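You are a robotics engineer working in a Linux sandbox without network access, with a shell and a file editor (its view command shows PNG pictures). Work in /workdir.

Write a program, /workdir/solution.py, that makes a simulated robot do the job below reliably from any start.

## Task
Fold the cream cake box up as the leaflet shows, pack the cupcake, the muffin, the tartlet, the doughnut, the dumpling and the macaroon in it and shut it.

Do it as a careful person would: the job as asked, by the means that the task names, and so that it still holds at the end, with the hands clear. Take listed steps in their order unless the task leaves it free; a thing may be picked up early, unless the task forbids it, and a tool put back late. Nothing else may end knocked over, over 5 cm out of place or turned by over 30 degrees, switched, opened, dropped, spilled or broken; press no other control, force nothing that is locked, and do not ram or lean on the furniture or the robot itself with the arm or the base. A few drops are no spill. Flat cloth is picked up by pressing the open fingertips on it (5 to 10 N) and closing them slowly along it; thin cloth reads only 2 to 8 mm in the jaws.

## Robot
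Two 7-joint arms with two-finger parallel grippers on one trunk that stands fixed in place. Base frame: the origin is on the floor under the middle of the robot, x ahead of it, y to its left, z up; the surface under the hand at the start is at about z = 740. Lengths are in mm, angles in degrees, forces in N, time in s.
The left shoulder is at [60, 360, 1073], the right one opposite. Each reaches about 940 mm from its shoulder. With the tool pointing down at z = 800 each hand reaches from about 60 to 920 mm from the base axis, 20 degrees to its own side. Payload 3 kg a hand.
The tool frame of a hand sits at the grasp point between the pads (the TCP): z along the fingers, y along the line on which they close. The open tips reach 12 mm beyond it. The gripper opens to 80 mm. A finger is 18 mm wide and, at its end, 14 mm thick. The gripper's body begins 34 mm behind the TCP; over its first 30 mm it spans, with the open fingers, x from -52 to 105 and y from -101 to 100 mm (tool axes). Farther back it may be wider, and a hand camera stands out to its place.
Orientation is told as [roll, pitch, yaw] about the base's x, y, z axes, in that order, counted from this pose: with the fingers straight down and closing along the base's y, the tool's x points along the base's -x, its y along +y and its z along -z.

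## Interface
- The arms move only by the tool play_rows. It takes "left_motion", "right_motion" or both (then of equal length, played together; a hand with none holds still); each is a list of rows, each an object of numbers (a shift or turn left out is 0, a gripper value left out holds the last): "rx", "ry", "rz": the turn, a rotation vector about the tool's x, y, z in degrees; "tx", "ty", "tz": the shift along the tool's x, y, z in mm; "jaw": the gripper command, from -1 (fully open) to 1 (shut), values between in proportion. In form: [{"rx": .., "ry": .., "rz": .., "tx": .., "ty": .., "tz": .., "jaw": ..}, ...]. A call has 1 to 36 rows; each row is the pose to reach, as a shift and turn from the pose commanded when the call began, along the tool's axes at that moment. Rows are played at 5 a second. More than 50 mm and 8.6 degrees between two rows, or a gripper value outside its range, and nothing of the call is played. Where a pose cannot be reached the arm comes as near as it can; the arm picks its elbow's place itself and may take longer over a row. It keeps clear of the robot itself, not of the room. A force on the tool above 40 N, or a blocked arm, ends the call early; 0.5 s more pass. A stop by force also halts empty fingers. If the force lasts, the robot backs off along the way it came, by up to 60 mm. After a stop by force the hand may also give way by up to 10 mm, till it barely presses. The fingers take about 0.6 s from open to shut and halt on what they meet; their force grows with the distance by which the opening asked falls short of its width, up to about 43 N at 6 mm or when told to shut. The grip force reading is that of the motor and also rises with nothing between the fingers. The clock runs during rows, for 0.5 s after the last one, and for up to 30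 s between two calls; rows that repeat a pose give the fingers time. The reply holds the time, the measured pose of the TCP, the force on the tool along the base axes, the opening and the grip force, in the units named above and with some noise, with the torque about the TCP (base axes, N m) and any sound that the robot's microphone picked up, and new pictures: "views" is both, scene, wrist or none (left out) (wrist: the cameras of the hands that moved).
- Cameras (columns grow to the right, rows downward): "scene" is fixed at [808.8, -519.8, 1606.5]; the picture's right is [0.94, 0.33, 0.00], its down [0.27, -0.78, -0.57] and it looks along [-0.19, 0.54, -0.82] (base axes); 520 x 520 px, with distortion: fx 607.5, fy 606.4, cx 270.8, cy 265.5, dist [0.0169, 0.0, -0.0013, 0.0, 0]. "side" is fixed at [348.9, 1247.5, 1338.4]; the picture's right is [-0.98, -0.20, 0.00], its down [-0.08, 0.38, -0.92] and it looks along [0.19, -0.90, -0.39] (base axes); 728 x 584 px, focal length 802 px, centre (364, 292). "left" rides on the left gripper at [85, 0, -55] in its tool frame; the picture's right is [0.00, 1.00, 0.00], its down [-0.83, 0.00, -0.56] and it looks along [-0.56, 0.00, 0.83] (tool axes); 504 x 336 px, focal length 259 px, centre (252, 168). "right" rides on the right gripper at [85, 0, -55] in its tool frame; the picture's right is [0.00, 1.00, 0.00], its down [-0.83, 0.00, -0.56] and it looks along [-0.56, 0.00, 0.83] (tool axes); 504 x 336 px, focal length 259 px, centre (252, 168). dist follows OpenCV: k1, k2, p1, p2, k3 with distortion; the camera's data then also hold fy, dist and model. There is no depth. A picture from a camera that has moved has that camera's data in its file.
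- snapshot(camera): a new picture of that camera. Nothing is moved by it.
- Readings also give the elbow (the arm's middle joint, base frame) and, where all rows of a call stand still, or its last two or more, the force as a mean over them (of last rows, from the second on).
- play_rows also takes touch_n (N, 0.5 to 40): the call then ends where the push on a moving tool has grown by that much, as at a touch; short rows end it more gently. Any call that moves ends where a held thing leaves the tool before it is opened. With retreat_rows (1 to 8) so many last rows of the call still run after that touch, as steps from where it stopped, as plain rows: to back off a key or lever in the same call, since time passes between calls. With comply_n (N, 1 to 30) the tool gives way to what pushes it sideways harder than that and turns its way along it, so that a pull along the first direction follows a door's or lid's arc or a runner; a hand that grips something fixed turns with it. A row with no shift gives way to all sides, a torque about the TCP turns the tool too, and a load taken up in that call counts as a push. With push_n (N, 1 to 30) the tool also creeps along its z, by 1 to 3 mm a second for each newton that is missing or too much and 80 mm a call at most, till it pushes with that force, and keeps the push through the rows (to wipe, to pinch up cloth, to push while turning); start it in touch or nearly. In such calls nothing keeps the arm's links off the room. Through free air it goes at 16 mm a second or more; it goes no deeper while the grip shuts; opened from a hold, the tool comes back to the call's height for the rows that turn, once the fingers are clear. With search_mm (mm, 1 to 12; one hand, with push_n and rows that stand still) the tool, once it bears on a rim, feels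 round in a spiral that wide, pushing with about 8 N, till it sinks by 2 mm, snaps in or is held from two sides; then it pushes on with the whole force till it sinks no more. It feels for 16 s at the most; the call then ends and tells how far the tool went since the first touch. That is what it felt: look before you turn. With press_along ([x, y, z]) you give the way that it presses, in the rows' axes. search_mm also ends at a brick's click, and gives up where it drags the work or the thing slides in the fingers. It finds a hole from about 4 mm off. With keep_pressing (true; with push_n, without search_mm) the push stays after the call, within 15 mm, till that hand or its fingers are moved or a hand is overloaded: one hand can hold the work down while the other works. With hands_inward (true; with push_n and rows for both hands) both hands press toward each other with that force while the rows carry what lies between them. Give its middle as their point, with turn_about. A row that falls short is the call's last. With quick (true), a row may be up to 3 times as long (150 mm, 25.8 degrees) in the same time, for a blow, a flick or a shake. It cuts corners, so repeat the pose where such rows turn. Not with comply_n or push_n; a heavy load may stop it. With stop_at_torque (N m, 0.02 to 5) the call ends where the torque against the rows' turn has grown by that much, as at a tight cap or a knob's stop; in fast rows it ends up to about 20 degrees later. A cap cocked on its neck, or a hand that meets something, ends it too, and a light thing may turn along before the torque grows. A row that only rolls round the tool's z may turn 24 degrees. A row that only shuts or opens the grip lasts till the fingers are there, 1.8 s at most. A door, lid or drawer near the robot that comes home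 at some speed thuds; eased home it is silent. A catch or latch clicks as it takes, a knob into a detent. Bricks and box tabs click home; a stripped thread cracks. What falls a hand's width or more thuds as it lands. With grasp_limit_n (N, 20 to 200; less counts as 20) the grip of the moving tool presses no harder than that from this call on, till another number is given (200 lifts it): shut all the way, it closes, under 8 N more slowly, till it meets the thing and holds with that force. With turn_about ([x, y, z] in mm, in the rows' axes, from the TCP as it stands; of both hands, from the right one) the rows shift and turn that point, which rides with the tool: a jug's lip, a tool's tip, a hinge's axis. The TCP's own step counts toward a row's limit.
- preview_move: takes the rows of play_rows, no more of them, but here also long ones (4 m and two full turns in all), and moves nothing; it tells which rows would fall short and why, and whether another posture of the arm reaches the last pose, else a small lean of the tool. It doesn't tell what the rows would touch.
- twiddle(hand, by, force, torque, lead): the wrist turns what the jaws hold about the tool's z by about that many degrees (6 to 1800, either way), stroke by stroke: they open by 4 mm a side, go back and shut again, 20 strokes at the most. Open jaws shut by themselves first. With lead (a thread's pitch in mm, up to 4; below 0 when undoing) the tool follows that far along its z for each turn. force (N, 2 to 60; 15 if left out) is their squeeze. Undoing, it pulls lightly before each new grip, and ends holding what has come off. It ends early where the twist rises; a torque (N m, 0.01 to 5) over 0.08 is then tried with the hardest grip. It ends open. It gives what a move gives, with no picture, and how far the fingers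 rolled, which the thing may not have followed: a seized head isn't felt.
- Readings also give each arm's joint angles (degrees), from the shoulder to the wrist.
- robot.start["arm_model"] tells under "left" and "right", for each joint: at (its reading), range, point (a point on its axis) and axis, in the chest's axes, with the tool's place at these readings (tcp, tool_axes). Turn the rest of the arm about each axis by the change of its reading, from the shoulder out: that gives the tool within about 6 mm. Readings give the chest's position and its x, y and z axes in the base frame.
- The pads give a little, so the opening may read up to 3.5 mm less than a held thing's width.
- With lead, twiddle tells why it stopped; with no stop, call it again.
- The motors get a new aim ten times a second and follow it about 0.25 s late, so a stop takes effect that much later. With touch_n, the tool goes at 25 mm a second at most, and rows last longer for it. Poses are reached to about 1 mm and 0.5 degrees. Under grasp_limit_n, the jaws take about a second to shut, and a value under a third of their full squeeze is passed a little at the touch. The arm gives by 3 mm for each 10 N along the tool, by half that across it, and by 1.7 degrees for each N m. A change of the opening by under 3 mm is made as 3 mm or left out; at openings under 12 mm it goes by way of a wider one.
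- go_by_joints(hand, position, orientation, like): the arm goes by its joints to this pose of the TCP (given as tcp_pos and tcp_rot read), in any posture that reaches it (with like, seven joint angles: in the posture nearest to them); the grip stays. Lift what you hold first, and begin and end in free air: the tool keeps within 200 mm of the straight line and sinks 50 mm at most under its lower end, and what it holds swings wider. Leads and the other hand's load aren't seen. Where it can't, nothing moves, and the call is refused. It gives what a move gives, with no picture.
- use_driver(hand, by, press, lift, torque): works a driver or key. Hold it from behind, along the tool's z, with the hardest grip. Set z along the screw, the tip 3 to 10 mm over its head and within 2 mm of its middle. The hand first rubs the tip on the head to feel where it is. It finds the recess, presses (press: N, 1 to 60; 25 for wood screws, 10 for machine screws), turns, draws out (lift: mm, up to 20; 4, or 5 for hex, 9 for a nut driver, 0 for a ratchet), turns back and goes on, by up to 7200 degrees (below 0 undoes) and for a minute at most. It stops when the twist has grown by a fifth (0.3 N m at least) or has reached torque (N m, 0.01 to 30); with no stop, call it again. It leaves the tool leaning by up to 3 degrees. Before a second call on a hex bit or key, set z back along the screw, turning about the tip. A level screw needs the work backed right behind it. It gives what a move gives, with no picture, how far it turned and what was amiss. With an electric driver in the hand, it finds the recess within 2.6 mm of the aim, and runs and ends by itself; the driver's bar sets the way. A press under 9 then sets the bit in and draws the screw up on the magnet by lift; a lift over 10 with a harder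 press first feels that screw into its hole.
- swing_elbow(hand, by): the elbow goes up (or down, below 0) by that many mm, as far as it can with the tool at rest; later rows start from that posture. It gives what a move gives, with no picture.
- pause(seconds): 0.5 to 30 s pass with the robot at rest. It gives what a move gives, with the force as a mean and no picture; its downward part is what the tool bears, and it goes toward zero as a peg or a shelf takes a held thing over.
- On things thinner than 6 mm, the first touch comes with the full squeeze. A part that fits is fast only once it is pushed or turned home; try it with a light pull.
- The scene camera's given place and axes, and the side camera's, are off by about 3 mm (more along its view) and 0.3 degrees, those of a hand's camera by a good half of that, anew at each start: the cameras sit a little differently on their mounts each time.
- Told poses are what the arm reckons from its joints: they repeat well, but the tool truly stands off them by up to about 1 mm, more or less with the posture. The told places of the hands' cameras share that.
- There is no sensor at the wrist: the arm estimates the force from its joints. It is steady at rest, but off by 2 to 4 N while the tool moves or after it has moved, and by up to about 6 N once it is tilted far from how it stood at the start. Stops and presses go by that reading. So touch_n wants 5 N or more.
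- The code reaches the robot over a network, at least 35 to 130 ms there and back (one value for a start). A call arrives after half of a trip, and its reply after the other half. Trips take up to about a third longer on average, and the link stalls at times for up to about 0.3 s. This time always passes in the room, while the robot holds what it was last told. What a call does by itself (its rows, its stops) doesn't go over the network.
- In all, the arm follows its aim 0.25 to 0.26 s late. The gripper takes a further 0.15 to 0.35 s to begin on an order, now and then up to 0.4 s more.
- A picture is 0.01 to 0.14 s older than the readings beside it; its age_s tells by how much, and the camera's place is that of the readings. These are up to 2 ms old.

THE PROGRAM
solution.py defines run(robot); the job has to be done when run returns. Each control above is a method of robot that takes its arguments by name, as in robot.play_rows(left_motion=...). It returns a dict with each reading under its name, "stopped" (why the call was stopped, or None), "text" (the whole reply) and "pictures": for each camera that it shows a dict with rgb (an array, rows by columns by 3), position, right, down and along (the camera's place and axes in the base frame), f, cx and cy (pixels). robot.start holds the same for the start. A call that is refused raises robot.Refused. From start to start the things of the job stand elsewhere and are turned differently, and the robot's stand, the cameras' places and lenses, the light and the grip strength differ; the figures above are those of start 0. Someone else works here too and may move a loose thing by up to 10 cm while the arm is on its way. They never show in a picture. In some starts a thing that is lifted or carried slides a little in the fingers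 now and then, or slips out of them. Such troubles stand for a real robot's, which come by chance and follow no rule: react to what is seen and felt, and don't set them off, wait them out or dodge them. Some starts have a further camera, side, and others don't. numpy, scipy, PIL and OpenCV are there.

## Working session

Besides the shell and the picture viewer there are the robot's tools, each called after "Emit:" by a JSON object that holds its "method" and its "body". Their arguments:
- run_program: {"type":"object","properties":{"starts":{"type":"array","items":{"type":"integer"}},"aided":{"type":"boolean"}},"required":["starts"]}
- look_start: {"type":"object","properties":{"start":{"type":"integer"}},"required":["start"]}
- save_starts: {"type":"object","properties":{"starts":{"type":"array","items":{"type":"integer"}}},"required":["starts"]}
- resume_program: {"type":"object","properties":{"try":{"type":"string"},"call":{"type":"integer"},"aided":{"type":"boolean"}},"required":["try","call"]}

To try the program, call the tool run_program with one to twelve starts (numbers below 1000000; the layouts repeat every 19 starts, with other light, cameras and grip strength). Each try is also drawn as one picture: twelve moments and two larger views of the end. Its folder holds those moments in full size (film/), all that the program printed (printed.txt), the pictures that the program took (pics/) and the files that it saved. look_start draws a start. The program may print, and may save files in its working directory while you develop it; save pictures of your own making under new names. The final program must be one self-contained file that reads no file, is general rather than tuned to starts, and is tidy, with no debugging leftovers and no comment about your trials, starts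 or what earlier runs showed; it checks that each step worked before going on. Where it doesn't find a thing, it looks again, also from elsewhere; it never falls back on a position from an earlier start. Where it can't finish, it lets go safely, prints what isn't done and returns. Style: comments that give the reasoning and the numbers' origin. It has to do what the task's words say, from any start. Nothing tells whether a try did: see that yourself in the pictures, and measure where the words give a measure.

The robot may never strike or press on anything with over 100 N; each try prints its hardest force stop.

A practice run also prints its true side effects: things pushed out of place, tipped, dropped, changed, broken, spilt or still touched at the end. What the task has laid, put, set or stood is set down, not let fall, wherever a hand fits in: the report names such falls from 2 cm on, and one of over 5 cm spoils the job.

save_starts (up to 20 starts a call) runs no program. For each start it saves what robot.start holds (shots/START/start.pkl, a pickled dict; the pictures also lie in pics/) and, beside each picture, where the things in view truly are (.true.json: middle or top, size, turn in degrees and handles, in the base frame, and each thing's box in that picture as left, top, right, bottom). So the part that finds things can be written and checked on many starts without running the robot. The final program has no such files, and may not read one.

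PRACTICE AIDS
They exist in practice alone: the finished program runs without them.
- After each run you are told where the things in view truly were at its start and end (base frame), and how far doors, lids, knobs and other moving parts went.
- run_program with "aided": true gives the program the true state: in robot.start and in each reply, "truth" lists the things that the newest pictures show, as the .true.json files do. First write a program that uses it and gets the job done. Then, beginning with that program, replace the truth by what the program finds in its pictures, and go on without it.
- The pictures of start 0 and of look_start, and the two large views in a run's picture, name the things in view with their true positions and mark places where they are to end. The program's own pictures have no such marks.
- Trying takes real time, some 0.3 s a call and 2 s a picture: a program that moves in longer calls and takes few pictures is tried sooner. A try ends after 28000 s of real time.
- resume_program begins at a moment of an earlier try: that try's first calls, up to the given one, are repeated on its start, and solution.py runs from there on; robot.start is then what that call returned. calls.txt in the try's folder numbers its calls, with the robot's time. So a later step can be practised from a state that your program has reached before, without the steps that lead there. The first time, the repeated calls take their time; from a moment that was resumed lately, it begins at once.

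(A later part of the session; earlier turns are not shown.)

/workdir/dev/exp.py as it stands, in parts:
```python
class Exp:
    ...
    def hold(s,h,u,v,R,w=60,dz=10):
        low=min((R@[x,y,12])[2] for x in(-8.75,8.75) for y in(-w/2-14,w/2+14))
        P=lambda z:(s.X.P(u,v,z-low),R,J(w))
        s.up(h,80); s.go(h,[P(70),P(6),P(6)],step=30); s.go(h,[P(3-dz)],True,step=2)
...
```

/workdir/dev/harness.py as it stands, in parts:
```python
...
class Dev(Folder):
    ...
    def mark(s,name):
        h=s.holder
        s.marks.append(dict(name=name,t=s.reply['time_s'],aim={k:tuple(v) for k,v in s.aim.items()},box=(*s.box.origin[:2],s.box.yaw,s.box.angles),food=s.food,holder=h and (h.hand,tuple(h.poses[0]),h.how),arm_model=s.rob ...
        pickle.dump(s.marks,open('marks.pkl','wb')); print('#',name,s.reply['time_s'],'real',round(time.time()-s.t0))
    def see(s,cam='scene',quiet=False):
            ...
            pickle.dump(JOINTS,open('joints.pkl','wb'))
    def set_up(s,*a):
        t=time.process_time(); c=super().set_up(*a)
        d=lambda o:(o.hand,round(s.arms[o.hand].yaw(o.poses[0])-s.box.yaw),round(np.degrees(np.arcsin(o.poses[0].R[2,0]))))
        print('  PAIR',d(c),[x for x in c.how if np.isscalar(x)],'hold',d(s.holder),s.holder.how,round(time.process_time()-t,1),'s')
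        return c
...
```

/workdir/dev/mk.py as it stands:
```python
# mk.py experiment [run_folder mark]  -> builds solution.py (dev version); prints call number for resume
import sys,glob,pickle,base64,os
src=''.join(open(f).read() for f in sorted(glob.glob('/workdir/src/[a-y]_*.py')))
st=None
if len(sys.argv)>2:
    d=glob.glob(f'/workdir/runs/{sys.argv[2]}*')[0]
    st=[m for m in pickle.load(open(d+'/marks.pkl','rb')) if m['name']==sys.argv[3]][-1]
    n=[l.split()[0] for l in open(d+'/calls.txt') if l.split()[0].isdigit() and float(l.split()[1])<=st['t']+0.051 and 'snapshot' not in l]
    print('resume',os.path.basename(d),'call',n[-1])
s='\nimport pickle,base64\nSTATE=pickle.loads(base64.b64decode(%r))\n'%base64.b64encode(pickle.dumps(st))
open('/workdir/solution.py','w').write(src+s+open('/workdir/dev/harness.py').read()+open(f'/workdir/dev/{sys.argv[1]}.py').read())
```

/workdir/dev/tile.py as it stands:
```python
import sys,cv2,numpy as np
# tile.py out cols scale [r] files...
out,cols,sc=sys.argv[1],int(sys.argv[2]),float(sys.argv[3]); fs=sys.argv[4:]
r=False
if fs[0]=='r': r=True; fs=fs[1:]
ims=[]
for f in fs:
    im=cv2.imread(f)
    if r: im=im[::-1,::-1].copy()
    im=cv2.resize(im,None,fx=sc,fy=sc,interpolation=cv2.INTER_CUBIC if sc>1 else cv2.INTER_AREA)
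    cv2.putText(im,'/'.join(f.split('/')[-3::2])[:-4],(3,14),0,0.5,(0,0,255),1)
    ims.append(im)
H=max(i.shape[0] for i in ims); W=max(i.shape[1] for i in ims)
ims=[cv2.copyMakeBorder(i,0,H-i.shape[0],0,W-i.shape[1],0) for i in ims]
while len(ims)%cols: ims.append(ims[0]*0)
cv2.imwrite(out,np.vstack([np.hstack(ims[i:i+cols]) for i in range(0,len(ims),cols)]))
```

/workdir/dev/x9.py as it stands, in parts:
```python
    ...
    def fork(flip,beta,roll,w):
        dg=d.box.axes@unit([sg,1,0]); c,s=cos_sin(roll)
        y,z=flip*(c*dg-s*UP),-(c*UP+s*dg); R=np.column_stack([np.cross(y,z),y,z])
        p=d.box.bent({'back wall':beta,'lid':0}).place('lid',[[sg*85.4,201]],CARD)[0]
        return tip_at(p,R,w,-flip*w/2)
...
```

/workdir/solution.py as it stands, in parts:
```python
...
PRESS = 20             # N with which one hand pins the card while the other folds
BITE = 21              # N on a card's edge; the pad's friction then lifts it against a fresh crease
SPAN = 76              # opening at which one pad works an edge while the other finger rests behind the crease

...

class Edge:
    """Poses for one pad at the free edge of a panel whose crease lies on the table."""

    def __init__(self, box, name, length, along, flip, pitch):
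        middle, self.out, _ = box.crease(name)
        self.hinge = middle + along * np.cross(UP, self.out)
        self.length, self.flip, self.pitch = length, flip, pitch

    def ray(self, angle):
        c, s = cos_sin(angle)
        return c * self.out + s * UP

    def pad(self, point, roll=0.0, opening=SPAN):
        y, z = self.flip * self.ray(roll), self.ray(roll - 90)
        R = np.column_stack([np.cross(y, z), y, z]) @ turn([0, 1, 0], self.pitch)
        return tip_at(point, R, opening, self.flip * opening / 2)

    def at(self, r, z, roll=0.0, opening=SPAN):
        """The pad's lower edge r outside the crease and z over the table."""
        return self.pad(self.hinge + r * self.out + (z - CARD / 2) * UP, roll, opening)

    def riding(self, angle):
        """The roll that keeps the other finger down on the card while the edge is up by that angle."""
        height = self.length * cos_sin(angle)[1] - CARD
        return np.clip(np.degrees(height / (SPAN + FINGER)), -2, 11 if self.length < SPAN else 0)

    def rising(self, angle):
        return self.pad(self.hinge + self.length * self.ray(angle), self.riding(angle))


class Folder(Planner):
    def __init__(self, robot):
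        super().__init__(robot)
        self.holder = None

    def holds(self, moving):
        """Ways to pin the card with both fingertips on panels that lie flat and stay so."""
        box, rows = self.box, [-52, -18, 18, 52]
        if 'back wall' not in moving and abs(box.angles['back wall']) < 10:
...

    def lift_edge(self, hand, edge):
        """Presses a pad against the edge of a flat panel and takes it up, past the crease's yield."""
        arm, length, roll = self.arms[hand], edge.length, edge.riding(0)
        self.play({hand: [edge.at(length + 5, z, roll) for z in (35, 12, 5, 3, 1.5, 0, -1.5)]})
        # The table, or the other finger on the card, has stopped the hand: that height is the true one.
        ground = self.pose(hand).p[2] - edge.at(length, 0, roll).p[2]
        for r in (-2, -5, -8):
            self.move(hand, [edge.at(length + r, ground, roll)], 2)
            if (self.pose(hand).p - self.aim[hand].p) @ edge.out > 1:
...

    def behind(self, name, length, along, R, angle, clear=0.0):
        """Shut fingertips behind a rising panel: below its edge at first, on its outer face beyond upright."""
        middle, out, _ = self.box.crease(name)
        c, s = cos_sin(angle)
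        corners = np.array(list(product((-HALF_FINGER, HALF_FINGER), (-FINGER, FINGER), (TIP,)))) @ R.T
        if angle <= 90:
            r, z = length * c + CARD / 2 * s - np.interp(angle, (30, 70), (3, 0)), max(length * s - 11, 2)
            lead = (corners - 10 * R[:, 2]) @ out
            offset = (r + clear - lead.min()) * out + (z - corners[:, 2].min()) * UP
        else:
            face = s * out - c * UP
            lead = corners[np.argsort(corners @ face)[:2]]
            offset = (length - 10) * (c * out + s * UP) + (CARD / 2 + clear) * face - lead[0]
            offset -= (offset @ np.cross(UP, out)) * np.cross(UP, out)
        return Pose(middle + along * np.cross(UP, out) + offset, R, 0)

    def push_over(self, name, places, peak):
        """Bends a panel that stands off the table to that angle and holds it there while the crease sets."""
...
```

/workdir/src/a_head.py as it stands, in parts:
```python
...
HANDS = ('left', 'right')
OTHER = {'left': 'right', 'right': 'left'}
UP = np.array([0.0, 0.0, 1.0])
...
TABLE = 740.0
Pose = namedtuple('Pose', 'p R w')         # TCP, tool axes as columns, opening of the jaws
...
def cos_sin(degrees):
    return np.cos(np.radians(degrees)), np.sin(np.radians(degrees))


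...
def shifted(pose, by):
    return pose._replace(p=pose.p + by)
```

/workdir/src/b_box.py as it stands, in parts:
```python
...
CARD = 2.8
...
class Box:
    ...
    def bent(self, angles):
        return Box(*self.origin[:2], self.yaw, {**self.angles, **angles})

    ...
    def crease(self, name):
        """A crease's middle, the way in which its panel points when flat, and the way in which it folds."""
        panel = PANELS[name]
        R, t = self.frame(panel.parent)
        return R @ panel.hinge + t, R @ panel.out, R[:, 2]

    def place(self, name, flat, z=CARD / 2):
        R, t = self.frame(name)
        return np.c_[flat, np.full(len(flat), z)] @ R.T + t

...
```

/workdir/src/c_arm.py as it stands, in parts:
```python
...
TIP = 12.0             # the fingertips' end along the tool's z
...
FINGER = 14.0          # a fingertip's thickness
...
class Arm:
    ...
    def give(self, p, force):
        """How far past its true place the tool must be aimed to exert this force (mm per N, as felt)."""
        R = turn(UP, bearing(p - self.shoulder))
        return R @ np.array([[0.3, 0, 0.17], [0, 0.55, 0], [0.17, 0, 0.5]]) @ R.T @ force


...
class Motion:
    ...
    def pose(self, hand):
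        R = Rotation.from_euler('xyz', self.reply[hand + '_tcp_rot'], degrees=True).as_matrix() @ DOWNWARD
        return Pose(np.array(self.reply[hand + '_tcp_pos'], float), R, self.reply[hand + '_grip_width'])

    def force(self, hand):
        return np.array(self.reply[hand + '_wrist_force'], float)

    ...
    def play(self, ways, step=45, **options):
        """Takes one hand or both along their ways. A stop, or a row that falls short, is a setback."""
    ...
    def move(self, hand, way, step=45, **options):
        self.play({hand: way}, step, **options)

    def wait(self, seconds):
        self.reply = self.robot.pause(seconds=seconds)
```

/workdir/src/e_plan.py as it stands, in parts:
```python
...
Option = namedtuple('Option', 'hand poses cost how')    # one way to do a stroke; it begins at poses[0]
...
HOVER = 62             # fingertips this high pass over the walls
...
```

View /tmp/a.png

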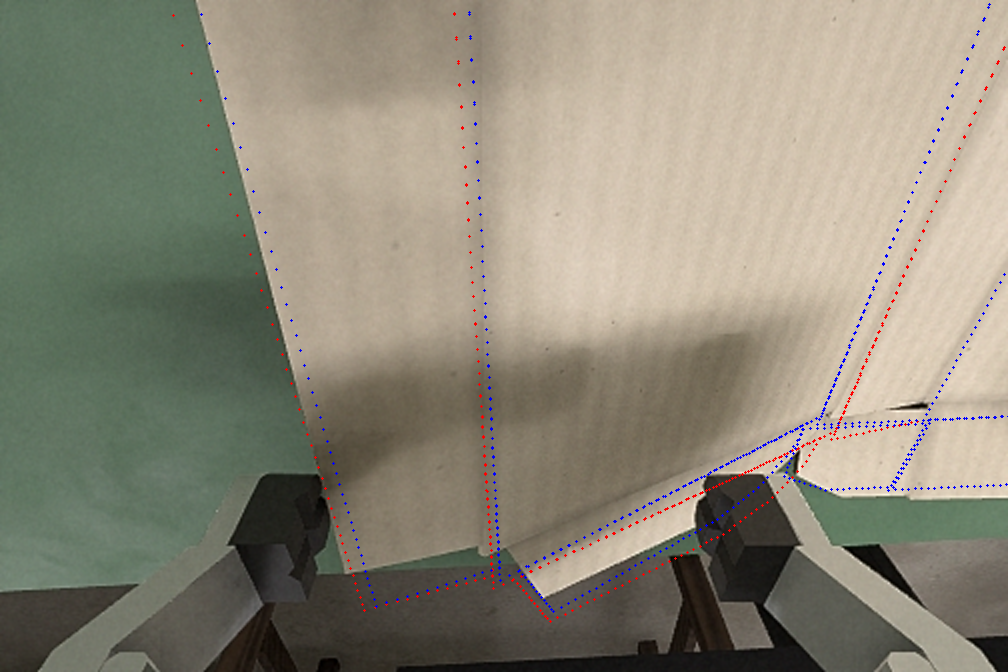

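```bash
cd /workdir
ls -d runs/04[5-9]* runs/05*; python3 dev/mk.py x9 047 seated; tail -5 runs/047*/printed.txt; ls runs/047*/film; cat shots/4/pics/000_scene.true.json | head -c 2500
```

```text
runs/045_start0
runs/046_start0
runs/047_start0
runs/048_start0
runs/049_start0
runs/050_start0
runs/051_start0
runs/052_start0
runs/053_start0
runs/054_start0
runs/055_start0
runs/056_start0
runs/057_start0
runs/058_start0
runs/059_start1
runs/059_start2
runs/059_start4
resume 047_start0 call 248
    d.break_crease(n,PANELS[n].length,P); d.mark(n+' break')
    ~~~~~~~~~~~~~~^^^^^^^^^^^^^^^^^^^^^^
  File "solution.py", line 620, in break_crease
    raise GiveUp(f'the {name} does not come up')
<run_path>.GiveUp: the left lid wing does not come up
00_363s.png
01_384s.png
02_384s.png
03_414s.png
04_414s.png
05_436s.png
06_436s.png
07_460s.png
08_460s.png
09_487s.png
10_487s.png
11_505s.png
{"time_s": 0.0, "things": [{"name": "cream cake box", "centre": [584.0, 150.0, 741.0], "size": [198.0, 153.0, 3.0], "yaw": 0.0, "tilt": 0, "foot_top_z": [740.0, 743.0], "box": [220, 265, 345, 336]}, {"name": "cupcake", "centre": [466.0, -120.0, 754.0], "size": [46.0, 46.0, 29.0], "yaw": 124.0, "tilt": 0, "foot_top_z": [740.0, 769.0], "box": [348, 206, 370, 225]}, {"name": "cream cake box inside", "top": [584.0, 152.0, 743.0], "size": [171.0, 116.0], "yaw": 0.0}, {"name": "muffin", "centre": [565.0, -83.0, 755.0], "size": [46.0, 46.0, 30.0], "yaw": 15.0, "tilt": 0, "foot_top_z": [740.0, 770.0], "box": [299, 210, 321, 231]}, {"name": "tartlet", "centre": [477.0, -211.0, 752.0], "size": [46.0, 46.0, 24.0], "yaw": -88.0, "tilt": 0, "foot_top_z": [740.0, 763.0], "box": [344, 184, 365, 203]}, {"name": "doughnut", "centre": [648.0, -83.0, 754.0], "size": [46.0, 46.0, 29.0], "yaw": 21.0, "tilt": 0, "foot_top_z":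 [740.0, 769.0], "box": [259, 207, 281, 228]}, {"name": "dumpling", "centre": [593.0, -291.0, 755.0], "size": [46.0, 46.0, 31.0], "yaw": -113.0, "tilt": 0, "foot_top_z": [740.0, 771.0], "box": [297, 165, 316, 182]}, {"name": "macaroon", "centre": [612.0, -189.0, 755.0], "size": [46.0, 46.0, 31.0], "yaw": -29.0, "tilt": 0, "foot_top_z": [740.0, 771.0], "box": [283, 186, 303, 203]}, {"name": "cream cake box left side", "centre": [463.0, 151.0, 741.0], "moves": "turns", "axis": [0.01, 1.0, 0.0], "pivot": [485.0, 151.0, 741.0], "now": 0.0, "shut_open": [90.0, 0.0], "box": [341, 276, 369, 337]}, {"name": "cream cake box back wall", "centre": [584.0, 249.0, 741.0], "moves": "turns", "axis": [1.0, -0.01, 0.0], "pivot": [584.0, 227.0, 741.0], "now": -0.0, "shut_open": [90.0, 0.0], "box": [214, 321, 340, 356]}, {"name": "cream cake box left back ear", "centre": [464.0, 249.0, 741.0], "handles": [[473.0, 267.0, 741.0]], "moves": "turns", "axis": [1.0, -0.01, 0.0], "pivot": [463.0, 224.0, 741.0], "now": 0.0, "shut_open": [90.0, 0.0], "box": [341, 333, 366, 360]}, {"name": "cream cake box front wall", "centre": [583.0, 52.0, 741.0], "moves": "turns", "axis": [-1.0, 0.01, 0.0], "pivot": [583.0, 74.0, 741.0], "now": -0.0, "shut_open": [90.0, 0.0], "box": [240, 251, 347, 276]}, {"name": "cream cake box left front ear", "centre": [463.0, 51.0, 741.0], "handles": [[471.0, 30.0, 741.0]], "moves": "turns", "axis": [-1.0, 0.01, 0.0], "pivot": [462.0, 78.0, 741.0], "now": -0.0, "shut_open": [90.0, 0.0], "box": [347, 259, 368, 279]}, {"name": "cream cake box wall top", "centre":
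```

```bash
cd /workdir && cat > dev/x11.py <<'E'
def st(d,h,tag=''):
    d.see(); d.see(OTHER[h]); d.see(h); A=d.box.angles
    print(tag,[A[k] for k in('back wall','lid','lid flap','left lid wing','right lid wing')],'F',d.force(h)@d.box.axes,'w',d.pose(h).w,d.reply[h+'_grip_force'],'box',d.box.origin[:2],d.box.yaw)
def raise_lid(d):
    L=221.5; name='back wall'
    strokes=[]
    for hand,along,flip in product(HANDS,(-52,-18,18,52),(1,-1)):
        e=Edge(d.box,name,L,along,flip,0)
        strokes.append(Option(hand,[e.at(L+5,HOVER),e.at(L+5,0),e.rising(42)],0,(along,flip,0)))
    s=d.set_up(strokes,{name:40},lambda a,b:abs(b.how[0]+a.how[0])/30); h=s.hand
    d.see(h); e=Edge(d.box,name,L,*s.how); roll=-2; out=e.out
    d.play({h:[e.at(L+4,z,roll) for z in (35,12,5,3,1.5,0,-1)]})
    g=d.pose(h).p[2]-e.at(L,0,roll).p[2]; F0=d.force(h)@out
    d.move(h,[e.at(L-2.5,g-0.5,roll)],2)
    for _ in range(3):
        miss=6-(d.force(h)@out-F0)
        if miss<1.5: break
        d.move(h,[shifted(d.aim[h],-0.8*miss*out)],2)
    lean=-(d.aim[h].p-e.at(L,0,roll).p)@out; print('lean',lean,'g',g)
    def up(a,k): return shifted(e.pad(e.hinge+(L-k)*e.ray(a)+CARD/2*e.ray(a-90),roll),UP*(g-0.5))
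    for G in ((1,2.5,5,9),(14,20),(26,32),(37,42)):
        d.move(h,[up(a,lean+min(a/20,1.5)) for a in G]); st(d,h,G[-1])
    d.wait(4)
    d.move(h,[up(a,lean+1.5) for a in (37,32,27)]+[up(24,-6),up(24,-20)]); st(d,h,'rest'); d.mark('lid hover')
def run(robot):
    d=Dev(robot); d.see('right'); d.quiet=True
    raise_lid(d)
E
python3 dev/mk.py x11 047 seated
```

```text
resume 047_start0 call 248
```

Emit:
{"method": "resume_program", "body": {"try": "047_start0", "call": 248, "aided": true}}

```text
start 0: the program ran to its end; ended at 426 s after 28 calls; force stops 0; side effects: order box is still touched; picture: runs/060_start0/film.png
truly, at the start (base frame, mm): cream cake box middle [572.0, 117.0, 741.0], turned 1.0 degrees; cupcake middle [590.0, -228.0, 754.0], turned -3.0 degrees; cream cake box inside top [572.0, 119.0, 743.0], turned 1.0 degrees; muffin middle [720.0, -254.0, 755.0], turned -153.0 degrees; tartlet middle [611.0, -96.0, 752.0], turned 5.0 degrees; doughnut middle [448.0, -168.0, 754.0], turned 89.0 degrees; dumpling middle [528.0, -154.0, 755.0], turned -11.0 degrees; macaroon middle [733.0, -76.0, 755.0], turned 81.0 degrees; cream cake box left side middle [452.0, 115.0, 741.0], turned to 0.0 degrees (shut 90.0, open 0.0); cream cake box back wall middle [570.0, 215.0, 741.0], turned to -0.0 degrees (shut 90.0, open 0.0); cream cake box left back ear middle [450.0, 212.0, 741.0], turned to 0.0 degrees (shut 90.0, open 0.0); cream cake box front wall middle [574.0, 19.0, 741.0], turned to -0.0 degrees (shut 90.0, open 0.0); cream cake box left front ear middle [454.0, 14.0, 741.0], turned to -0.0 degrees (shut 90.0, open 0.0); cream cake box lid middle [569.0, 308.0, 741.0], turned to 0.0 degrees (shut 90.0, open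 0.0); cream cake box left lid wing middle [458.0, 309.0, 741.0], turned to 0.0 degrees (shut 90.0, open 0.0); cream cake box wall top middle [575.0, -6.0, 741.0], turned to -0.0 degrees (shut 90.0, open 0.0)
truly, at the end (base frame, mm): cream cake box middle [578.0, 122.0, 741.0], turned -1.0 degrees; cupcake middle [590.0, -228.0, 754.0], turned -3.0 degrees; cream cake box inside top [578.0, 124.0, 743.0], turned -1.0 degrees; muffin middle [720.0, -254.0, 755.0], turned -153.0 degrees; tartlet middle [611.0, -96.0, 752.0], turned 5.0 degrees; doughnut middle [448.0, -168.0, 754.0], turned 89.0 degrees; dumpling middle [528.0, -154.0, 755.0], turned -11.0 degrees; macaroon middle [733.0, -76.0, 755.0], turned 81.0 degrees; cream cake box right side middle [677.0, 120.0, 763.0], turned to 88.7 degrees (shut 90.0, open 0.0); cream cake box inner wall middle [577.0, 52.0, 764.0], turned to 97.9 degrees (shut 90.0, open 0.0); cream cake box front wall middle [576.0, 45.0, 763.0], turned to 89.4 degrees (shut 90.0, open 0.0); cream cake box wall top middle [577.0, 49.0, 785.0], turned to 81.0 degrees (shut 90.0, open 0.0); cream cake box right back ear middle [654.0, 194.0, 763.0], turned to 90.8 degrees (shut 90.0, open 0.0); cream cake box lid flap middle [583.0, 400.0, 769.0], turned to 1.1 degrees (shut 90.0, open 0.0); cream cake box lid middle [582.0, 313.0, 756.0], turned to 3.6 degrees (shut 90.0, open 0.0); cream cake box back wall middle [580.0, 220.0, 743.0], turned to 4.8 degrees (shut 90.0, open 0.0)
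truly, parts that move: cream cake box left side turns from 90 (shut) to 0 (open) degrees: 0 at the start, 0 to 0 on the way, 0 at the end; cream cake box back wall turns from 90 (shut) to 0 (open) degrees: -0 at the start, -0 to 4.8 on the way, 4.8 at the end; cream cake box left back ear turns from 90 (shut) to 0 (open) degrees: 0 at the start, 0 to 0 on the way, 0 at the end; cream cake box front wall turns from 90 (shut) to 0 (open) degrees: -0 at the start, -0 to 89.4 on the way, 89.4 at the end; cream cake box left front ear turns from 90 (shut) to 0 (open) degrees: -0 at the start, -0 to -0 on the way, -0 at the end; cream cake box lid turns from 90 (shut) to 0 (open) degrees: 0 at the start, 0 to 20.6 on the way, 3.6 at the end; cream cake box left lid wing turns from 90 (shut) to 0 (open) degrees: 0 at the start, 0 to 0.2 on the way, 0.2 at the end; cream cake box wall top turns from 90 (shut) to 0 (open) degrees: -0 at the start, -0 to 81 on the way, 81 at the end
resync left
   SEE right {} [[579.0, 123.0, 742.0], -1.0, 0] 10
  PAIR ('left', -180, 0) [-52, -1, 0] hold ('right', 60, 0) (55, -18) 1.1 s
lean 2.500000000000034 g 0.6811292010758052
9 [-0.0, 5.0, 1.3, 0.2, 0.1] F [0.2 5.7 0.6] w 76.2 1.4 box [578. 122.] -1.0
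20 [-0.0, 11.2, 1.3, 0.2, 0.1] F [-0.7  3.8 -0.5] w 76.2 1.2 box [578. 122.] -1.0
32 [-0.0, 18.7, 2.2, 0.2, 0.1] F [0.5 5.1 0.8] w 76.2 1.2 box [578. 122.] -1.0
42 [-0.0, 20.6, 2.2, 0.2, 0.1] F [-1.   2.5 -0.2] w 75.8 0.5 box [578. 122.] -1.0
rest [4.8, 3.6, 1.1, 0.2, 0.1] F [-0.5 -0.2  0.4] w 75.8 0.0 box [578. 122.] -1.0
# lid hover 426.0 real 30
```

```bash
cd /workdir && cp -r src dev/src_ctx4 && python3 - <<'E'
import re
s=open('src/f_fold.py').read()
a=s.index('class Edge:'); b=s.index('class Folder(Planner):')
s=s[:a]+'''def fork(box, name, spot, out, flip, bite, most_roll):
    """An open hand with one pad at a panel's free edge, `bite` mm of it below that edge.

    It is rolled until the other fingertip rests on the card behind the crease, to keep that down.
    """
    edge = box.place(name, [spot], 0)[0]
    hinge, _, normal = box.crease(name)
    rolls = np.arange(-20.0, 21)
    c, s = cos_sin(rolls[:, None])
    across, down = c * out + s * UP, s * out - c * UP
    heights = np.min([(edge + bite * down - reach * across - hinge) @ normal for reach in (SPAN, SPAN + FINGER)], 0)
    c, s = cos_sin(min(np.interp(-CARD / 2, -heights, rolls), most_roll))
    across, down = c * out + s * UP, s * out - c * UP
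    R = np.column_stack([np.cross(flip * across, down), flip * across, down])
    return Pose(edge + (bite - TIP) * down - SPAN / 2 * across, R, SPAN)


'''+s[b:]
a=s.index('    def lift_edge('); b=s.index('    def behind(')
s=s[:a]+'''    def lean_in(self, hand, out, wanted):
        """Both arms are springy, so they lean toward each other until the force is there."""
        for _ in range(3):
            missing = wanted - self.force(hand) @ out
            if missing < 1.5:
                break
            pushes = {hand: -missing * out, OTHER[hand]: missing * out}
            self.play({h: [shifted(self.aim[h], self.arms[h].give(self.aim[h].p, f) + 0.1 * f)]
                       for h, f in pushes.items()}, 2.5)

    def lift_edge(self, hand, first, stages, out, force, grounded):
        """Presses a pad against an edge and takes it up by friction, for as long as the edge stays on."""
        holder, pinned = OTHER[hand], self.aim[OTHER[hand]]
        beside = shifted(first, 5 * out)
        self.move(hand, [shifted(beside, z * UP) for z in (30, 12, 5, 3, 1.5, 0) + (-1,) * grounded])
        # Where the table has stopped the hand, that height is the true one.
        level = UP * (self.pose(hand).p[2] - beside.p[2] - 0.5) * grounded
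        bias = self.force(hand) @ out
        self.move(hand, [shifted(first, level - 2.5 * out)], 2)
        for way in stages:
            self.lean_in(hand, out, force + bias)
            offset = self.aim[hand].p - first.p
            self.move(hand, [shifted(pose, offset) for pose in way])
            self.debug(hand)
            first = way[-1]
            if self.force(hand) @ out - bias < force / 3 - 1:
                break
        self.wait(2)
        self.play({holder: [pinned], hand: [shifted(first, 12 * out)]}, 4)

    def pry(self, name, spots, moving, force, most_roll=11):
        """Gets the edge of a panel up, which bends the creases in `moving` to those angles."""
        def pose_at(how, k, bite):
            box = self.box.bent({n: (1 - k) * self.box.angles[n] + k * angle for n, angle in moving.items()})
            return fork(box, name, *how, bite, most_roll)

        def bite_at(spot):
            height = self.box.place(name, [spot], 0)[0, 2] - TABLE
            return min(height - 1, 12) if height > 3 else 0

        strokes = []
        for hand, (spot, heading), flip in product(HANDS, spots, (1, -1)):
            how = spot, self.box.axes @ [*cos_sin(heading), 0], flip
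            start = shifted(pose_at(how, 0, bite_at(spot)), 5 * how[1])
            strokes.append(Option(hand, [shifted(start, HOVER * UP), start, pose_at(how, 1, bite_at(spot))], 0, how))

        def pair_cost(stroke, hold):
            # The push has to aim at the holding hand, or the card swivels.
            spot, out, _ = stroke.how
            return (np.cross(out, hold.poses[0].p - stroke.poses[1].p)[2] / 20) ** 2

        hand, _, _, how = self.set_up(strokes, moving, pair_cost)
        self.see(hand)
        bite = bite_at(how[0])
        stages = [[pose_at(how, k, bite) for k in stage]
                  for stage in (np.linspace(0.04, 0.2, 5), np.linspace(0.25, 0.4, 4), np.linspace(0.46, 1, 8))]
        self.lift_edge(hand, pose_at(how, 0, bite), stages, how[1], force, bite == 0)
        self.move(hand, [shifted(self.aim[hand], 40 * UP)])
        self.debug(hand)

'''+s[b:]
s=s.replace('''BITE = 21              # N on a card's edge; the pad's friction then lifts it against a fresh crease\n''','')
open('src/f_fold.py','w').write(s)
h=open('dev/harness.py').read()
h=h.replace("    def set_up(s,*a):",'''    watch=('back wall','lid','lid flap','left lid wing','right lid wing')
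    def debug(d,h,tag=''):
        q,d.quiet=d.quiet,True; N=set(d.see())|set(d.see(h)); d.quiet=q; A=d.box.angles
        print(tag,[A[k] if k in N else None for k in d.watch],'F',d.force(h)@d.box.axes,'w',d.pose(h).w,d.reply[h+'_grip_force'],'box',d.box.origin[:2],d.box.yaw)
    def set_up(s,*a):''')
open('dev/harness.py','w').write(h)
E
cat > dev/x12.py <<'E'
def run(robot):
    d=Dev(robot); d.see('right'); d.quiet=True
    for side,s in(('right',1),('left',-1)):
        n=side+' lid wing'
        d.pry(n,[((s*128.3,244),90-s*a) for a in (33,38,44)],{n:65},15); d.mark(n)
    d.pry('lid flap',[((u,298),90) for u in(-55,0,55)],{'lid flap':65},15); d.mark('flap')
E
python3 dev/mk.py x12 060 'lid hover'
```

```text
resume 060_start0 call 273
```

Emit:
{"method": "resume_program", "body": {"try": "060_start0", "call": 273, "aided": true}}

```text
start 0: the program ran to its end; ended at 501 s after 65 calls; force stops 0; side effects: order box is still touched; picture: runs/061_start0/film.png
truly, at the start (base frame, mm): cream cake box middle [572.0, 117.0, 741.0], turned 1.0 degrees; cupcake middle [590.0, -228.0, 754.0], turned -3.0 degrees; cream cake box inside top [572.0, 119.0, 743.0], turned 1.0 degrees; muffin middle [720.0, -254.0, 755.0], turned -153.0 degrees; tartlet middle [611.0, -96.0, 752.0], turned 5.0 degrees; doughnut middle [448.0, -168.0, 754.0], turned 89.0 degrees; dumpling middle [528.0, -154.0, 755.0], turned -11.0 degrees; macaroon middle [733.0, -76.0, 755.0], turned 81.0 degrees; cream cake box left side middle [452.0, 115.0, 741.0], turned to 0.0 degrees (shut 90.0, open 0.0); cream cake box back wall middle [570.0, 215.0, 741.0], turned to -0.0 degrees (shut 90.0, open 0.0); cream cake box left back ear middle [450.0, 212.0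, 741.0], turned to 0.0 degrees (shut 90.0, open 0.0); cream cake box front wall middle [574.0, 19.0, 741.0], turned to -0.0 degrees (shut 90.0, open 0.0); cream cake box left front ear middle [454.0, 14.0, 741.0], turned to -0.0 degrees (shut 90.0, open 0.0); cream cake box lid middle [569.0, 308.0, 741.0], turned to 0.0 degrees (shut 90.0, open 0.0); cream cake box left lid wing middle [458.0, 309.0, 741.0], turned to 0.0 degrees (shut 90.0, open 0.0); cream cake box wall top middle [575.0, -6.0, 741.0], turned to -0.0 degrees (shut 90.0, open 0.0)
truly, at the end (base frame, mm): cream cake box middle [571.0, 117.0, 741.0], turned -3.0 degrees; cupcake middle [590.0, -228.0, 754.0], turned -3.0 degrees; muffin middle [720.0, -254.0, 755.0], turned -153.0 degrees; tartlet middle [611.0, -96.0, 752.0], turned 5.0 degrees; doughnut middle [448.0, -168.0, 754.0], turned 89.0 degrees; dumpling middle [528.0, -154.0, 755.0], turned -11.0 degrees; macaroon middle [733.0, -76.0, 755.0], turned 81.0 degrees; cream cake box inner wall middle [568.0, 48.0, 764.0], turned to 97.9 degrees (shut 90.0, open 0.0); cream cake box right side middle [671.0, 112.0, 763.0], turned to 88.7 degrees (shut 90.0, open 0.0); cream cake box front wall middle [567.0, 41.0, 763.0], turned to 89.4 degrees (shut 90.0, open 0.0); cream cake box wall top middle [568.0, 44.0, 785.0], turned to 81.0 degrees (shut 90.0, open 0.0); cream cake box lid flap middle [586.0, 388.0, 786.0], turned to 37.0 degrees (shut 90.0, open 0.0); cream cake box right lid wing middle [692.0, 303.0, 760.0], turned to 3.6 degrees (shut 90.0, open 0.0); cream cake box lid middle [581.0, 307.0, 759.0], turned to 7.4 degrees (shut 90.0, open 0.0); cream cake box right back ear middle [650.0, 186.0, 763.0], turned to 90.8 degrees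 (shut 90.0, open 0.0); cream cake box back wall middle [577.0, 215.0, 743.0], turned to 4.1 degrees (shut 90.0, open 0.0)
truly, parts that move: cream cake box left side turns from 90 (shut) to 0 (open) degrees: 0 at the start, 0 to 88.6 on the way, 88.6 at the end; cream cake box back wall turns from 90 (shut) to 0 (open) degrees: -0 at the start, -0 to 5.3 on the way, 4.1 at the end; cream cake box left back ear turns from 90 (shut) to 0 (open) degrees: 0 at the start, 0 to 83.5 on the way, 83.5 at the end; cream cake box front wall turns from 90 (shut) to 0 (open) degrees: -0 at the start, -0 to 89.4 on the way, 89.4 at the end; cream cake box left front ear turns from 90 (shut) to 0 (open) degrees: -0 at the start, -0 to -0 on the way, -0 at the end; cream cake box lid turns from 90 (shut) to 0 (open) degrees: 0 at the start, 0 to 21 on the way, 7.4 at the end; cream cake box left lid wing turns from 90 (shut) to 0 (open) degrees: 0 at the start, 0 to 11.3 on the way, 1.3 at the end; cream cake box wall top turns from 90 (shut) to 0 (open) degrees: -0 at the start, -0 to 81 on the way, 81 at the end
   SEE right {} [[578.0, 122.0, 741.0], -1.0, 0] 10
  PAIR ('left', -38, 0) [1] hold ('right', 60, 0) (-80, -18) 1.5 s
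 [None, 9.2, 1.1, None, 4.2] F [ 7.7 12.1  3.3] w 77.4 7.1 box [572. 121.] -3.0
 [None, 13.5, 1.1, None, 12.1] F [12.7 12.2  4.8] w 77.4 7.2 box [572. 121.] -2.0
 [None, 20.0, 1.1, None, 14.1] F [16.1 17.1  5.8] w 78.4 11.2 box [568. 123.] 0.0
 [5.3, 6.2, None, None, 3.6] F [ 0.1 -0.6 -0.6] w 75.8 0.1 box [568. 122.] 0.0
# right lid wing 454.6 real 34
  PAIR ('left', 33, 0) [1] hold ('right', 90, 0) (55, -52) 1.4 s
 [None, 12.5, 1.1, 4.3, None] F [-7.7 10.7  1.5] w 77.4 6.4 box [568. 122.] 0.0
 [None, 16.8, 1.1, 11.3, None] F [-10.3  14.3   4.4] w 77.4 7.2 box [569. 122.] 0.0
 [None, 20.8, 1.1, 7.5, None] F [-12.3  17.6   5. ] w 78.1 9.7 box [573. 122.] -3.0
 [None, 6.5, 1.1, 1.3, None] F [-1.2  1.1 -0.7] w 75.8 0.1 box [573. 122.] -3.0
# left lid wing 481.9 real 66
  PAIR ('left', 0, 0) [1] hold ('right', 93, 0) (55, -52) 1.5 s
 [None, 14.0, 1.0, None, 3.6] F [-1.5 19.1  3.5] w 77.8 8.3 box [573. 122.] -3.0
 [None, 16.4, 6.1, None, 3.6] F [ 1.2 18.2  4. ] w 78.1 9.2 box [573. 122.] -3.0
 [None, 10.5, 69.3, None, 3.6] F [0.3 5.9 3.4] w 76.5 2.2 box [572. 117.] -3.0
 [None, 7.4, 37.0, None, 3.6] F [0.8 0.9 0.5] w 76.2 0.1 box [571. 117.] -3.0
# flap 501.3 real 96
```

```bash
cd /workdir && ls runs/061_start0/pics/*left.png | tr '\n' ' '; F=$(ls runs/061_start0/pics/*left.png); python3 dev/tile.py /tmp/a.png 3 1.0 $(echo "$F" | sed -n '1,4p;11,15p')
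```

```text
runs/061_start0/pics/326_left.png runs/061_start0/pics/332_left.png runs/061_start0/pics/335_left.png runs/061_start0/pics/338_left.png runs/061_start0/pics/343_left.png runs/061_start0/pics/348_left.png runs/061_start0/pics/354_left.png runs/061_start0/pics/358_left.png runs/061_start0/pics/361_left.png runs/061_start0/pics/366_left.png runs/061_start0/pics/368_left.png runs/061_start0/pics/374_left.png runs/061_start0/pics/377_left.png runs/061_start0/pics/380_left.png runs/061_start0/pics/385_left.png 
```

View /tmp/a.png

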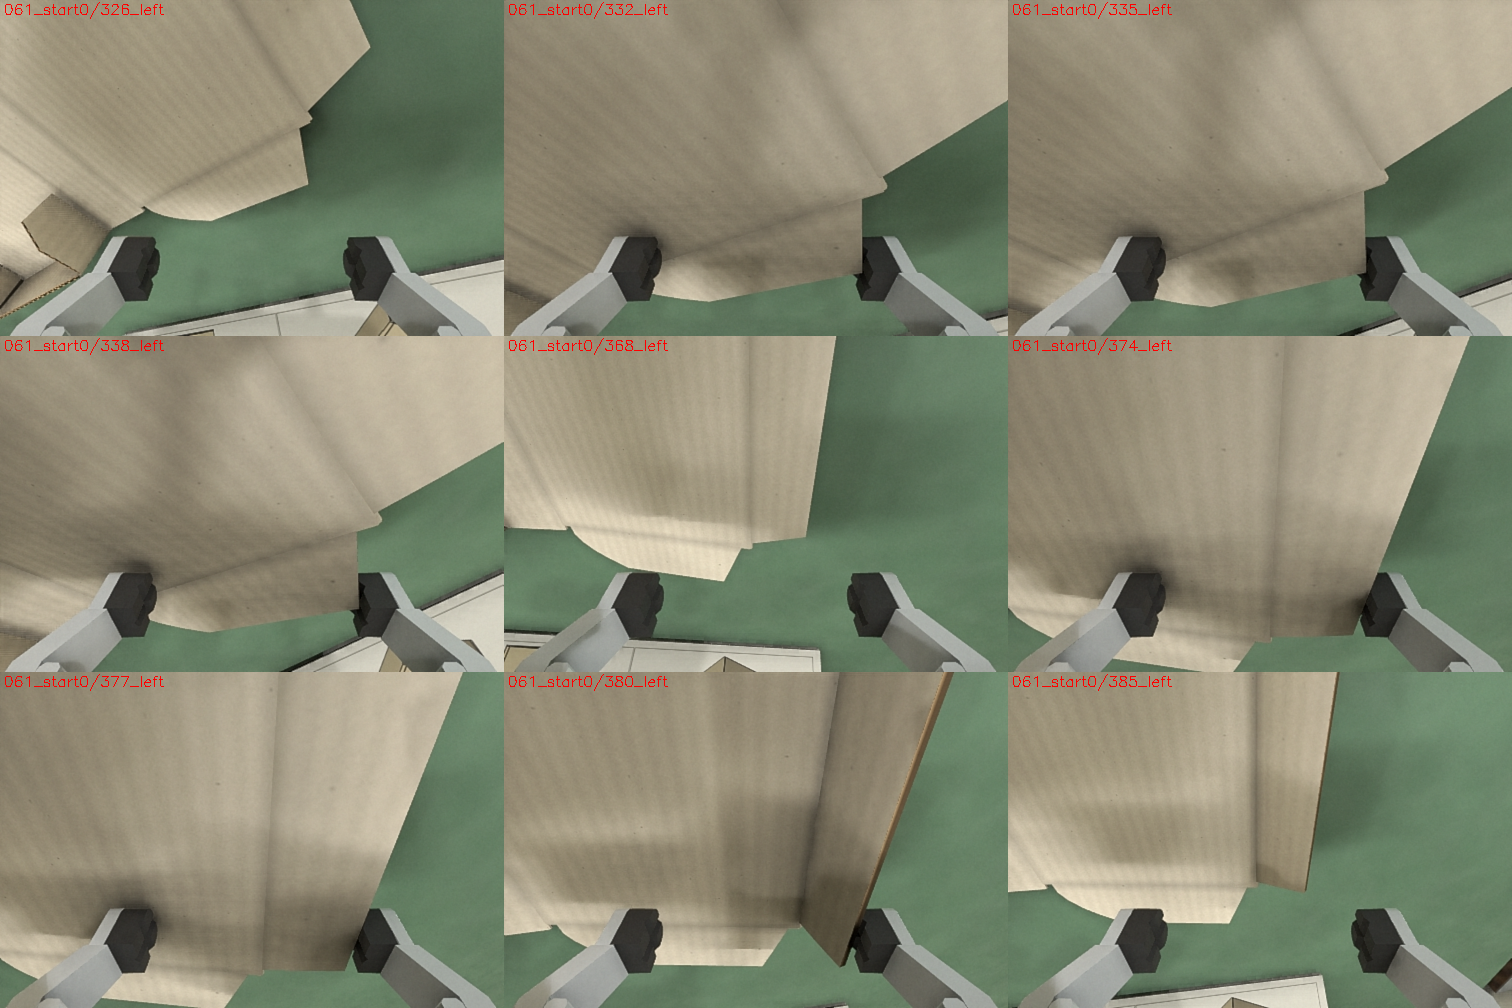

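```bash
cd /workdir && python3 - <<'E'
s=open('src/f_fold.py').read()
s=s.replace("def fork(box, name, spot, out, flip, bite, most_roll):","def fork(box, name, spot, out, flip, bite, sink, most_roll):")
s=s.replace("np.interp(-CARD / 2, -heights, rolls)","np.interp(sink - CARD / 2, -heights, rolls)")
s=s.replace('''            box = self.box.bent({n: (1 - k) * self.box.angles[n] + k * angle for n, angle in moving.items()})
            return fork(box, name, *how, bite, most_roll)''','''            box = self.box.bent({n: np.interp(k, (0, 1 if angle else 0.4), (self.box.angles[n], angle))
                                 for n, angle in moving.items()})
            return fork(box, name, *how, bite, min(10 * k, 3), most_roll)''').replace("most_roll=11","most_roll=13")
open('src/f_fold.py','w').write(s)
E
cat > dev/x12.py <<'E'
def run(robot):
    d=Dev(robot); d.see('right'); d.quiet=True; flat={'back wall':0,'lid':0}
    for side,s in(('right',1),('left',-1)):
        n=side+' lid wing'
        d.pry(n,[((s*128.3,244),90-s*a) for a in (38,42,47)],{n:75,**flat},14); d.mark(n)
        d.push_over(n,(-20,0,20),152); d.debug('left'); d.mark(n+' over')
    d.pry('lid flap',[((u,298),90) for u in(-55,0,55)],{'lid flap':75,**flat},14); d.mark('flap')
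E
python3 dev/mk.py x12 060 'lid hover'
```

```text
resume 060_start0 call 273
```

Emit:
{"method": "resume_program", "body": {"try": "060_start0", "call": 273, "aided": true}}

```text
start 0: the program ran to its end; ended at 555 s after 91 calls; force stops 0; side effects: order box is still touched; picture: runs/062_start0/film.png
truly, at the start (base frame, mm): cream cake box middle [572.0, 117.0, 741.0], turned 1.0 degrees; cupcake middle [590.0, -228.0, 754.0], turned -3.0 degrees; cream cake box inside top [572.0, 119.0, 743.0], turned 1.0 degrees; muffin middle [720.0, -254.0, 755.0], turned -153.0 degrees; tartlet middle [611.0, -96.0, 752.0], turned 5.0 degrees; doughnut middle [448.0, -168.0, 754.0], turned 89.0 degrees; dumpling middle [528.0, -154.0, 755.0], turned -11.0 degrees; macaroon middle [733.0, -76.0, 755.0], turned 81.0 degrees; cream cake box left side middle [452.0, 115.0, 741.0], turned to 0.0 degrees (shut 90.0, open 0.0); cream cake box back wall middle [570.0, 215.0, 741.0], turned to -0.0 degrees (shut 90.0, open 0.0); cream cake box left back ear middle [450.0, 212.0, 741.0], turned to 0.0 degrees (shut 90.0, open 0.0); cream cake box front wall middle [574.0, 19.0, 741.0], turned to -0.0 degrees (shut 90.0, open 0.0); cream cake box left front ear middle [454.0, 14.0, 741.0], turned to -0.0 degrees (shut 90.0, open 0.0); cream cake box lid middle [569.0, 308.0, 741.0], turned to 0.0 degrees (shut 90.0, open 0.0); cream cake box left lid wing middle [458.0, 309.0, 741.0], turned to 0.0 degrees (shut 90.0, open 0.0); cream cake box wall top middle [575.0, -6.0, 741.0], turned to -0.0 degrees (shut 90.0, open 0.0)
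truly, at the end (base frame, mm): cream cake box middle [573.0, 119.0, 741.0], turned -6.0 degrees; cupcake middle [590.0, -228.0, 754.0], turned -3.0 degrees; cream cake box inside top [573.0, 120.0, 743.0], turned -6.0 degrees; muffin middle [720.0, -254.0, 755.0], turned -153.0 degrees; tartlet middle [611.0, -96.0, 752.0], turned 5.0 degrees; doughnut middle [448.0, -168.0, 754.0], turned 89.0 degrees; dumpling middle [528.0, -154.0, 755.0], turned -11.0 degrees; macaroon middle [733.0, -76.0, 755.0], turned 81.0 degrees; cream cake box inner wall middle [566.0, 49.0, 764.0], turned to 97.9 degrees (shut 90.0, open 0.0); cream cake box front wall middle [565.0, 42.0, 763.0], turned to 89.4 degrees (shut 90.0, open 0.0); cream cake box wall top middle [565.0, 46.0, 785.0], turned to 81.0 degrees (shut 90.0, open 0.0); cream cake box lid flap middle [599.0, 390.0, 772.0], turned to 45.9 degrees (shut 90.0, open 0.0); cream cake box left side middle [474.0, 129.0, 763.0], turned to 88.6 degrees (shut 90.0, open 0.0); cream cake box left lid wing middle [492.0, 320.0, 767.0], turned to 71.5 degrees (shut 90.0, open 0.0); cream cake box lid middle [591.0, 309.0, 751.0], turned to 3.0 degrees (shut 90.0, open 0.0); cream cake box left back ear middle [505.0, 202.0, 763.0], turned to 83.5 degrees (shut 90.0, open 0.0)
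truly, parts that move: cream cake box left side turns from 90 (shut) to 0 (open) degrees: 0 at the start, 0 to 88.6 on the way, 88.6 at the end; cream cake box back wall turns from 90 (shut) to 0 (open) degrees: -0 at the start, -0 to 4.8 on the way, 3.7 at the end; cream cake box left back ear turns from 90 (shut) to 0 (open) degrees: 0 at the start, 0 to 83.5 on the way, 83.5 at the end; cream cake box front wall turns from 90 (shut) to 0 (open) degrees: -0 at the start, -0 to 89.4 on the way, 89.4 at the end; cream cake box left front ear turns from 90 (shut) to 0 (open) degrees: -0 at the start, -0 to -0 on the way, -0 at the end; cream cake box lid turns from 90 (shut) to 0 (open) degrees: 0 at the start, 0 to 7.1 on the way, 3 at the end; cream cake box left lid wing turns from 90 (shut) to 0 (open) degrees: 0 at the start, 0 to 124.4 on the way, 71.5 at the end; cream cake box wall top turns from 90 (shut) to 0 (open) degrees: -0 at the start, -0 to 81 on the way, 81 at the end
   SEE right {} [[578.0, 122.0, 741.0], -1.0, 0] 10
  PAIR ('left', -38, 0) [1] hold ('right', 60, 0) (-80, -18) 0.9 s
 [None, 7.1, 1.1, None, 8.5] F [10.4 10.4  4.5] w 77.1 5.6 box [571. 121.] -3.0
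 [None, 2.9, 1.1, None, 21.3] F [12.4 10.8  7.5] w 76.8 4.4 box [571. 121.] -3.0
 [None, 2.0, 1.1, None, 55.4] F [10.4 16.2  5.8] w 77.8 8.6 box [569. 123.] -1.0
 [None, 3.0, 1.1, None, 28.3] F [ 0.5 -0.8 -1. ] w 75.8 0.1 box [569. 123.] -1.0
# right lid wing 454.1 real 43
  PAIR ('left', -90, -12) ['right lid wing', 33.9, 0] hold ('right', 60, -17) (-80, 138) 3.5 s
 [3.3, 2.4, 1.1, 0.2, 28.2] F [-0.   0.8  1.5] w 0.0 33.0 box [569. 123.] -1.0
# right lid wing over 477.5 real 74
  PAIR ('left', -142, 0) [-1] hold ('right', 90, 0) (55, 18) 1.1 s
 [0.0, 3.8, None, 10.6, None] F [-10.4  10.2   4.4] w 77.8 5.5 box [570. 120.] -1.0
 [0.0, 0.3, None, 24.8, None] F [-14.3   9.9   9.6] w 77.4 4.5 box [570. 121.] -1.0
 [-0.0, 1.5, None, 39.4, None] F [-13.4  10.1   8.5] w 77.4 4.0 box [574. 119.] -4.0
 [3.2, 3.1, None, 17.9, None] F [-0.7  1.7  0.2] w 76.5 0.0 box [574. 120.] -4.0
# left lid wing 503.7 real 116
  PAIR ('left', -90, 0) ['left lid wing', 33.9, 0] hold ('right', 120, -17) (0, 100) 4.3 s
 [3.4, 3.5, None, 71.6, 28.2] F [-0.4  2.3  0.1] w 0.0 29.5 box [573. 119.] -6.0
# left lid wing over 528.2 real 153
  PAIR ('left', 0, 0) [1] hold ('right', 90, 0) (-55, -52) 0.9 s
 [None, 4.0, 15.3, 71.6, None] F [-1.5 15.8  3.8] w 77.8 6.0 box [573. 119.] -6.0
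 [None, -0.0, 32.9, 71.6, None] F [-2.3 16.3  7.6] w 77.1 2.8 box [573. 119.] -6.0
 [None, -0.0, 84.8, 71.6, None] F [1.1 6.2 4.5] w 76.8 1.6 box [573. 119.] -6.0
 [None, 3.0, 45.9, 71.5, None] F [0.4 0.6 1.1] w 76.5 0.0 box [573. 119.] -6.0
# flap 554.5 real 197
```

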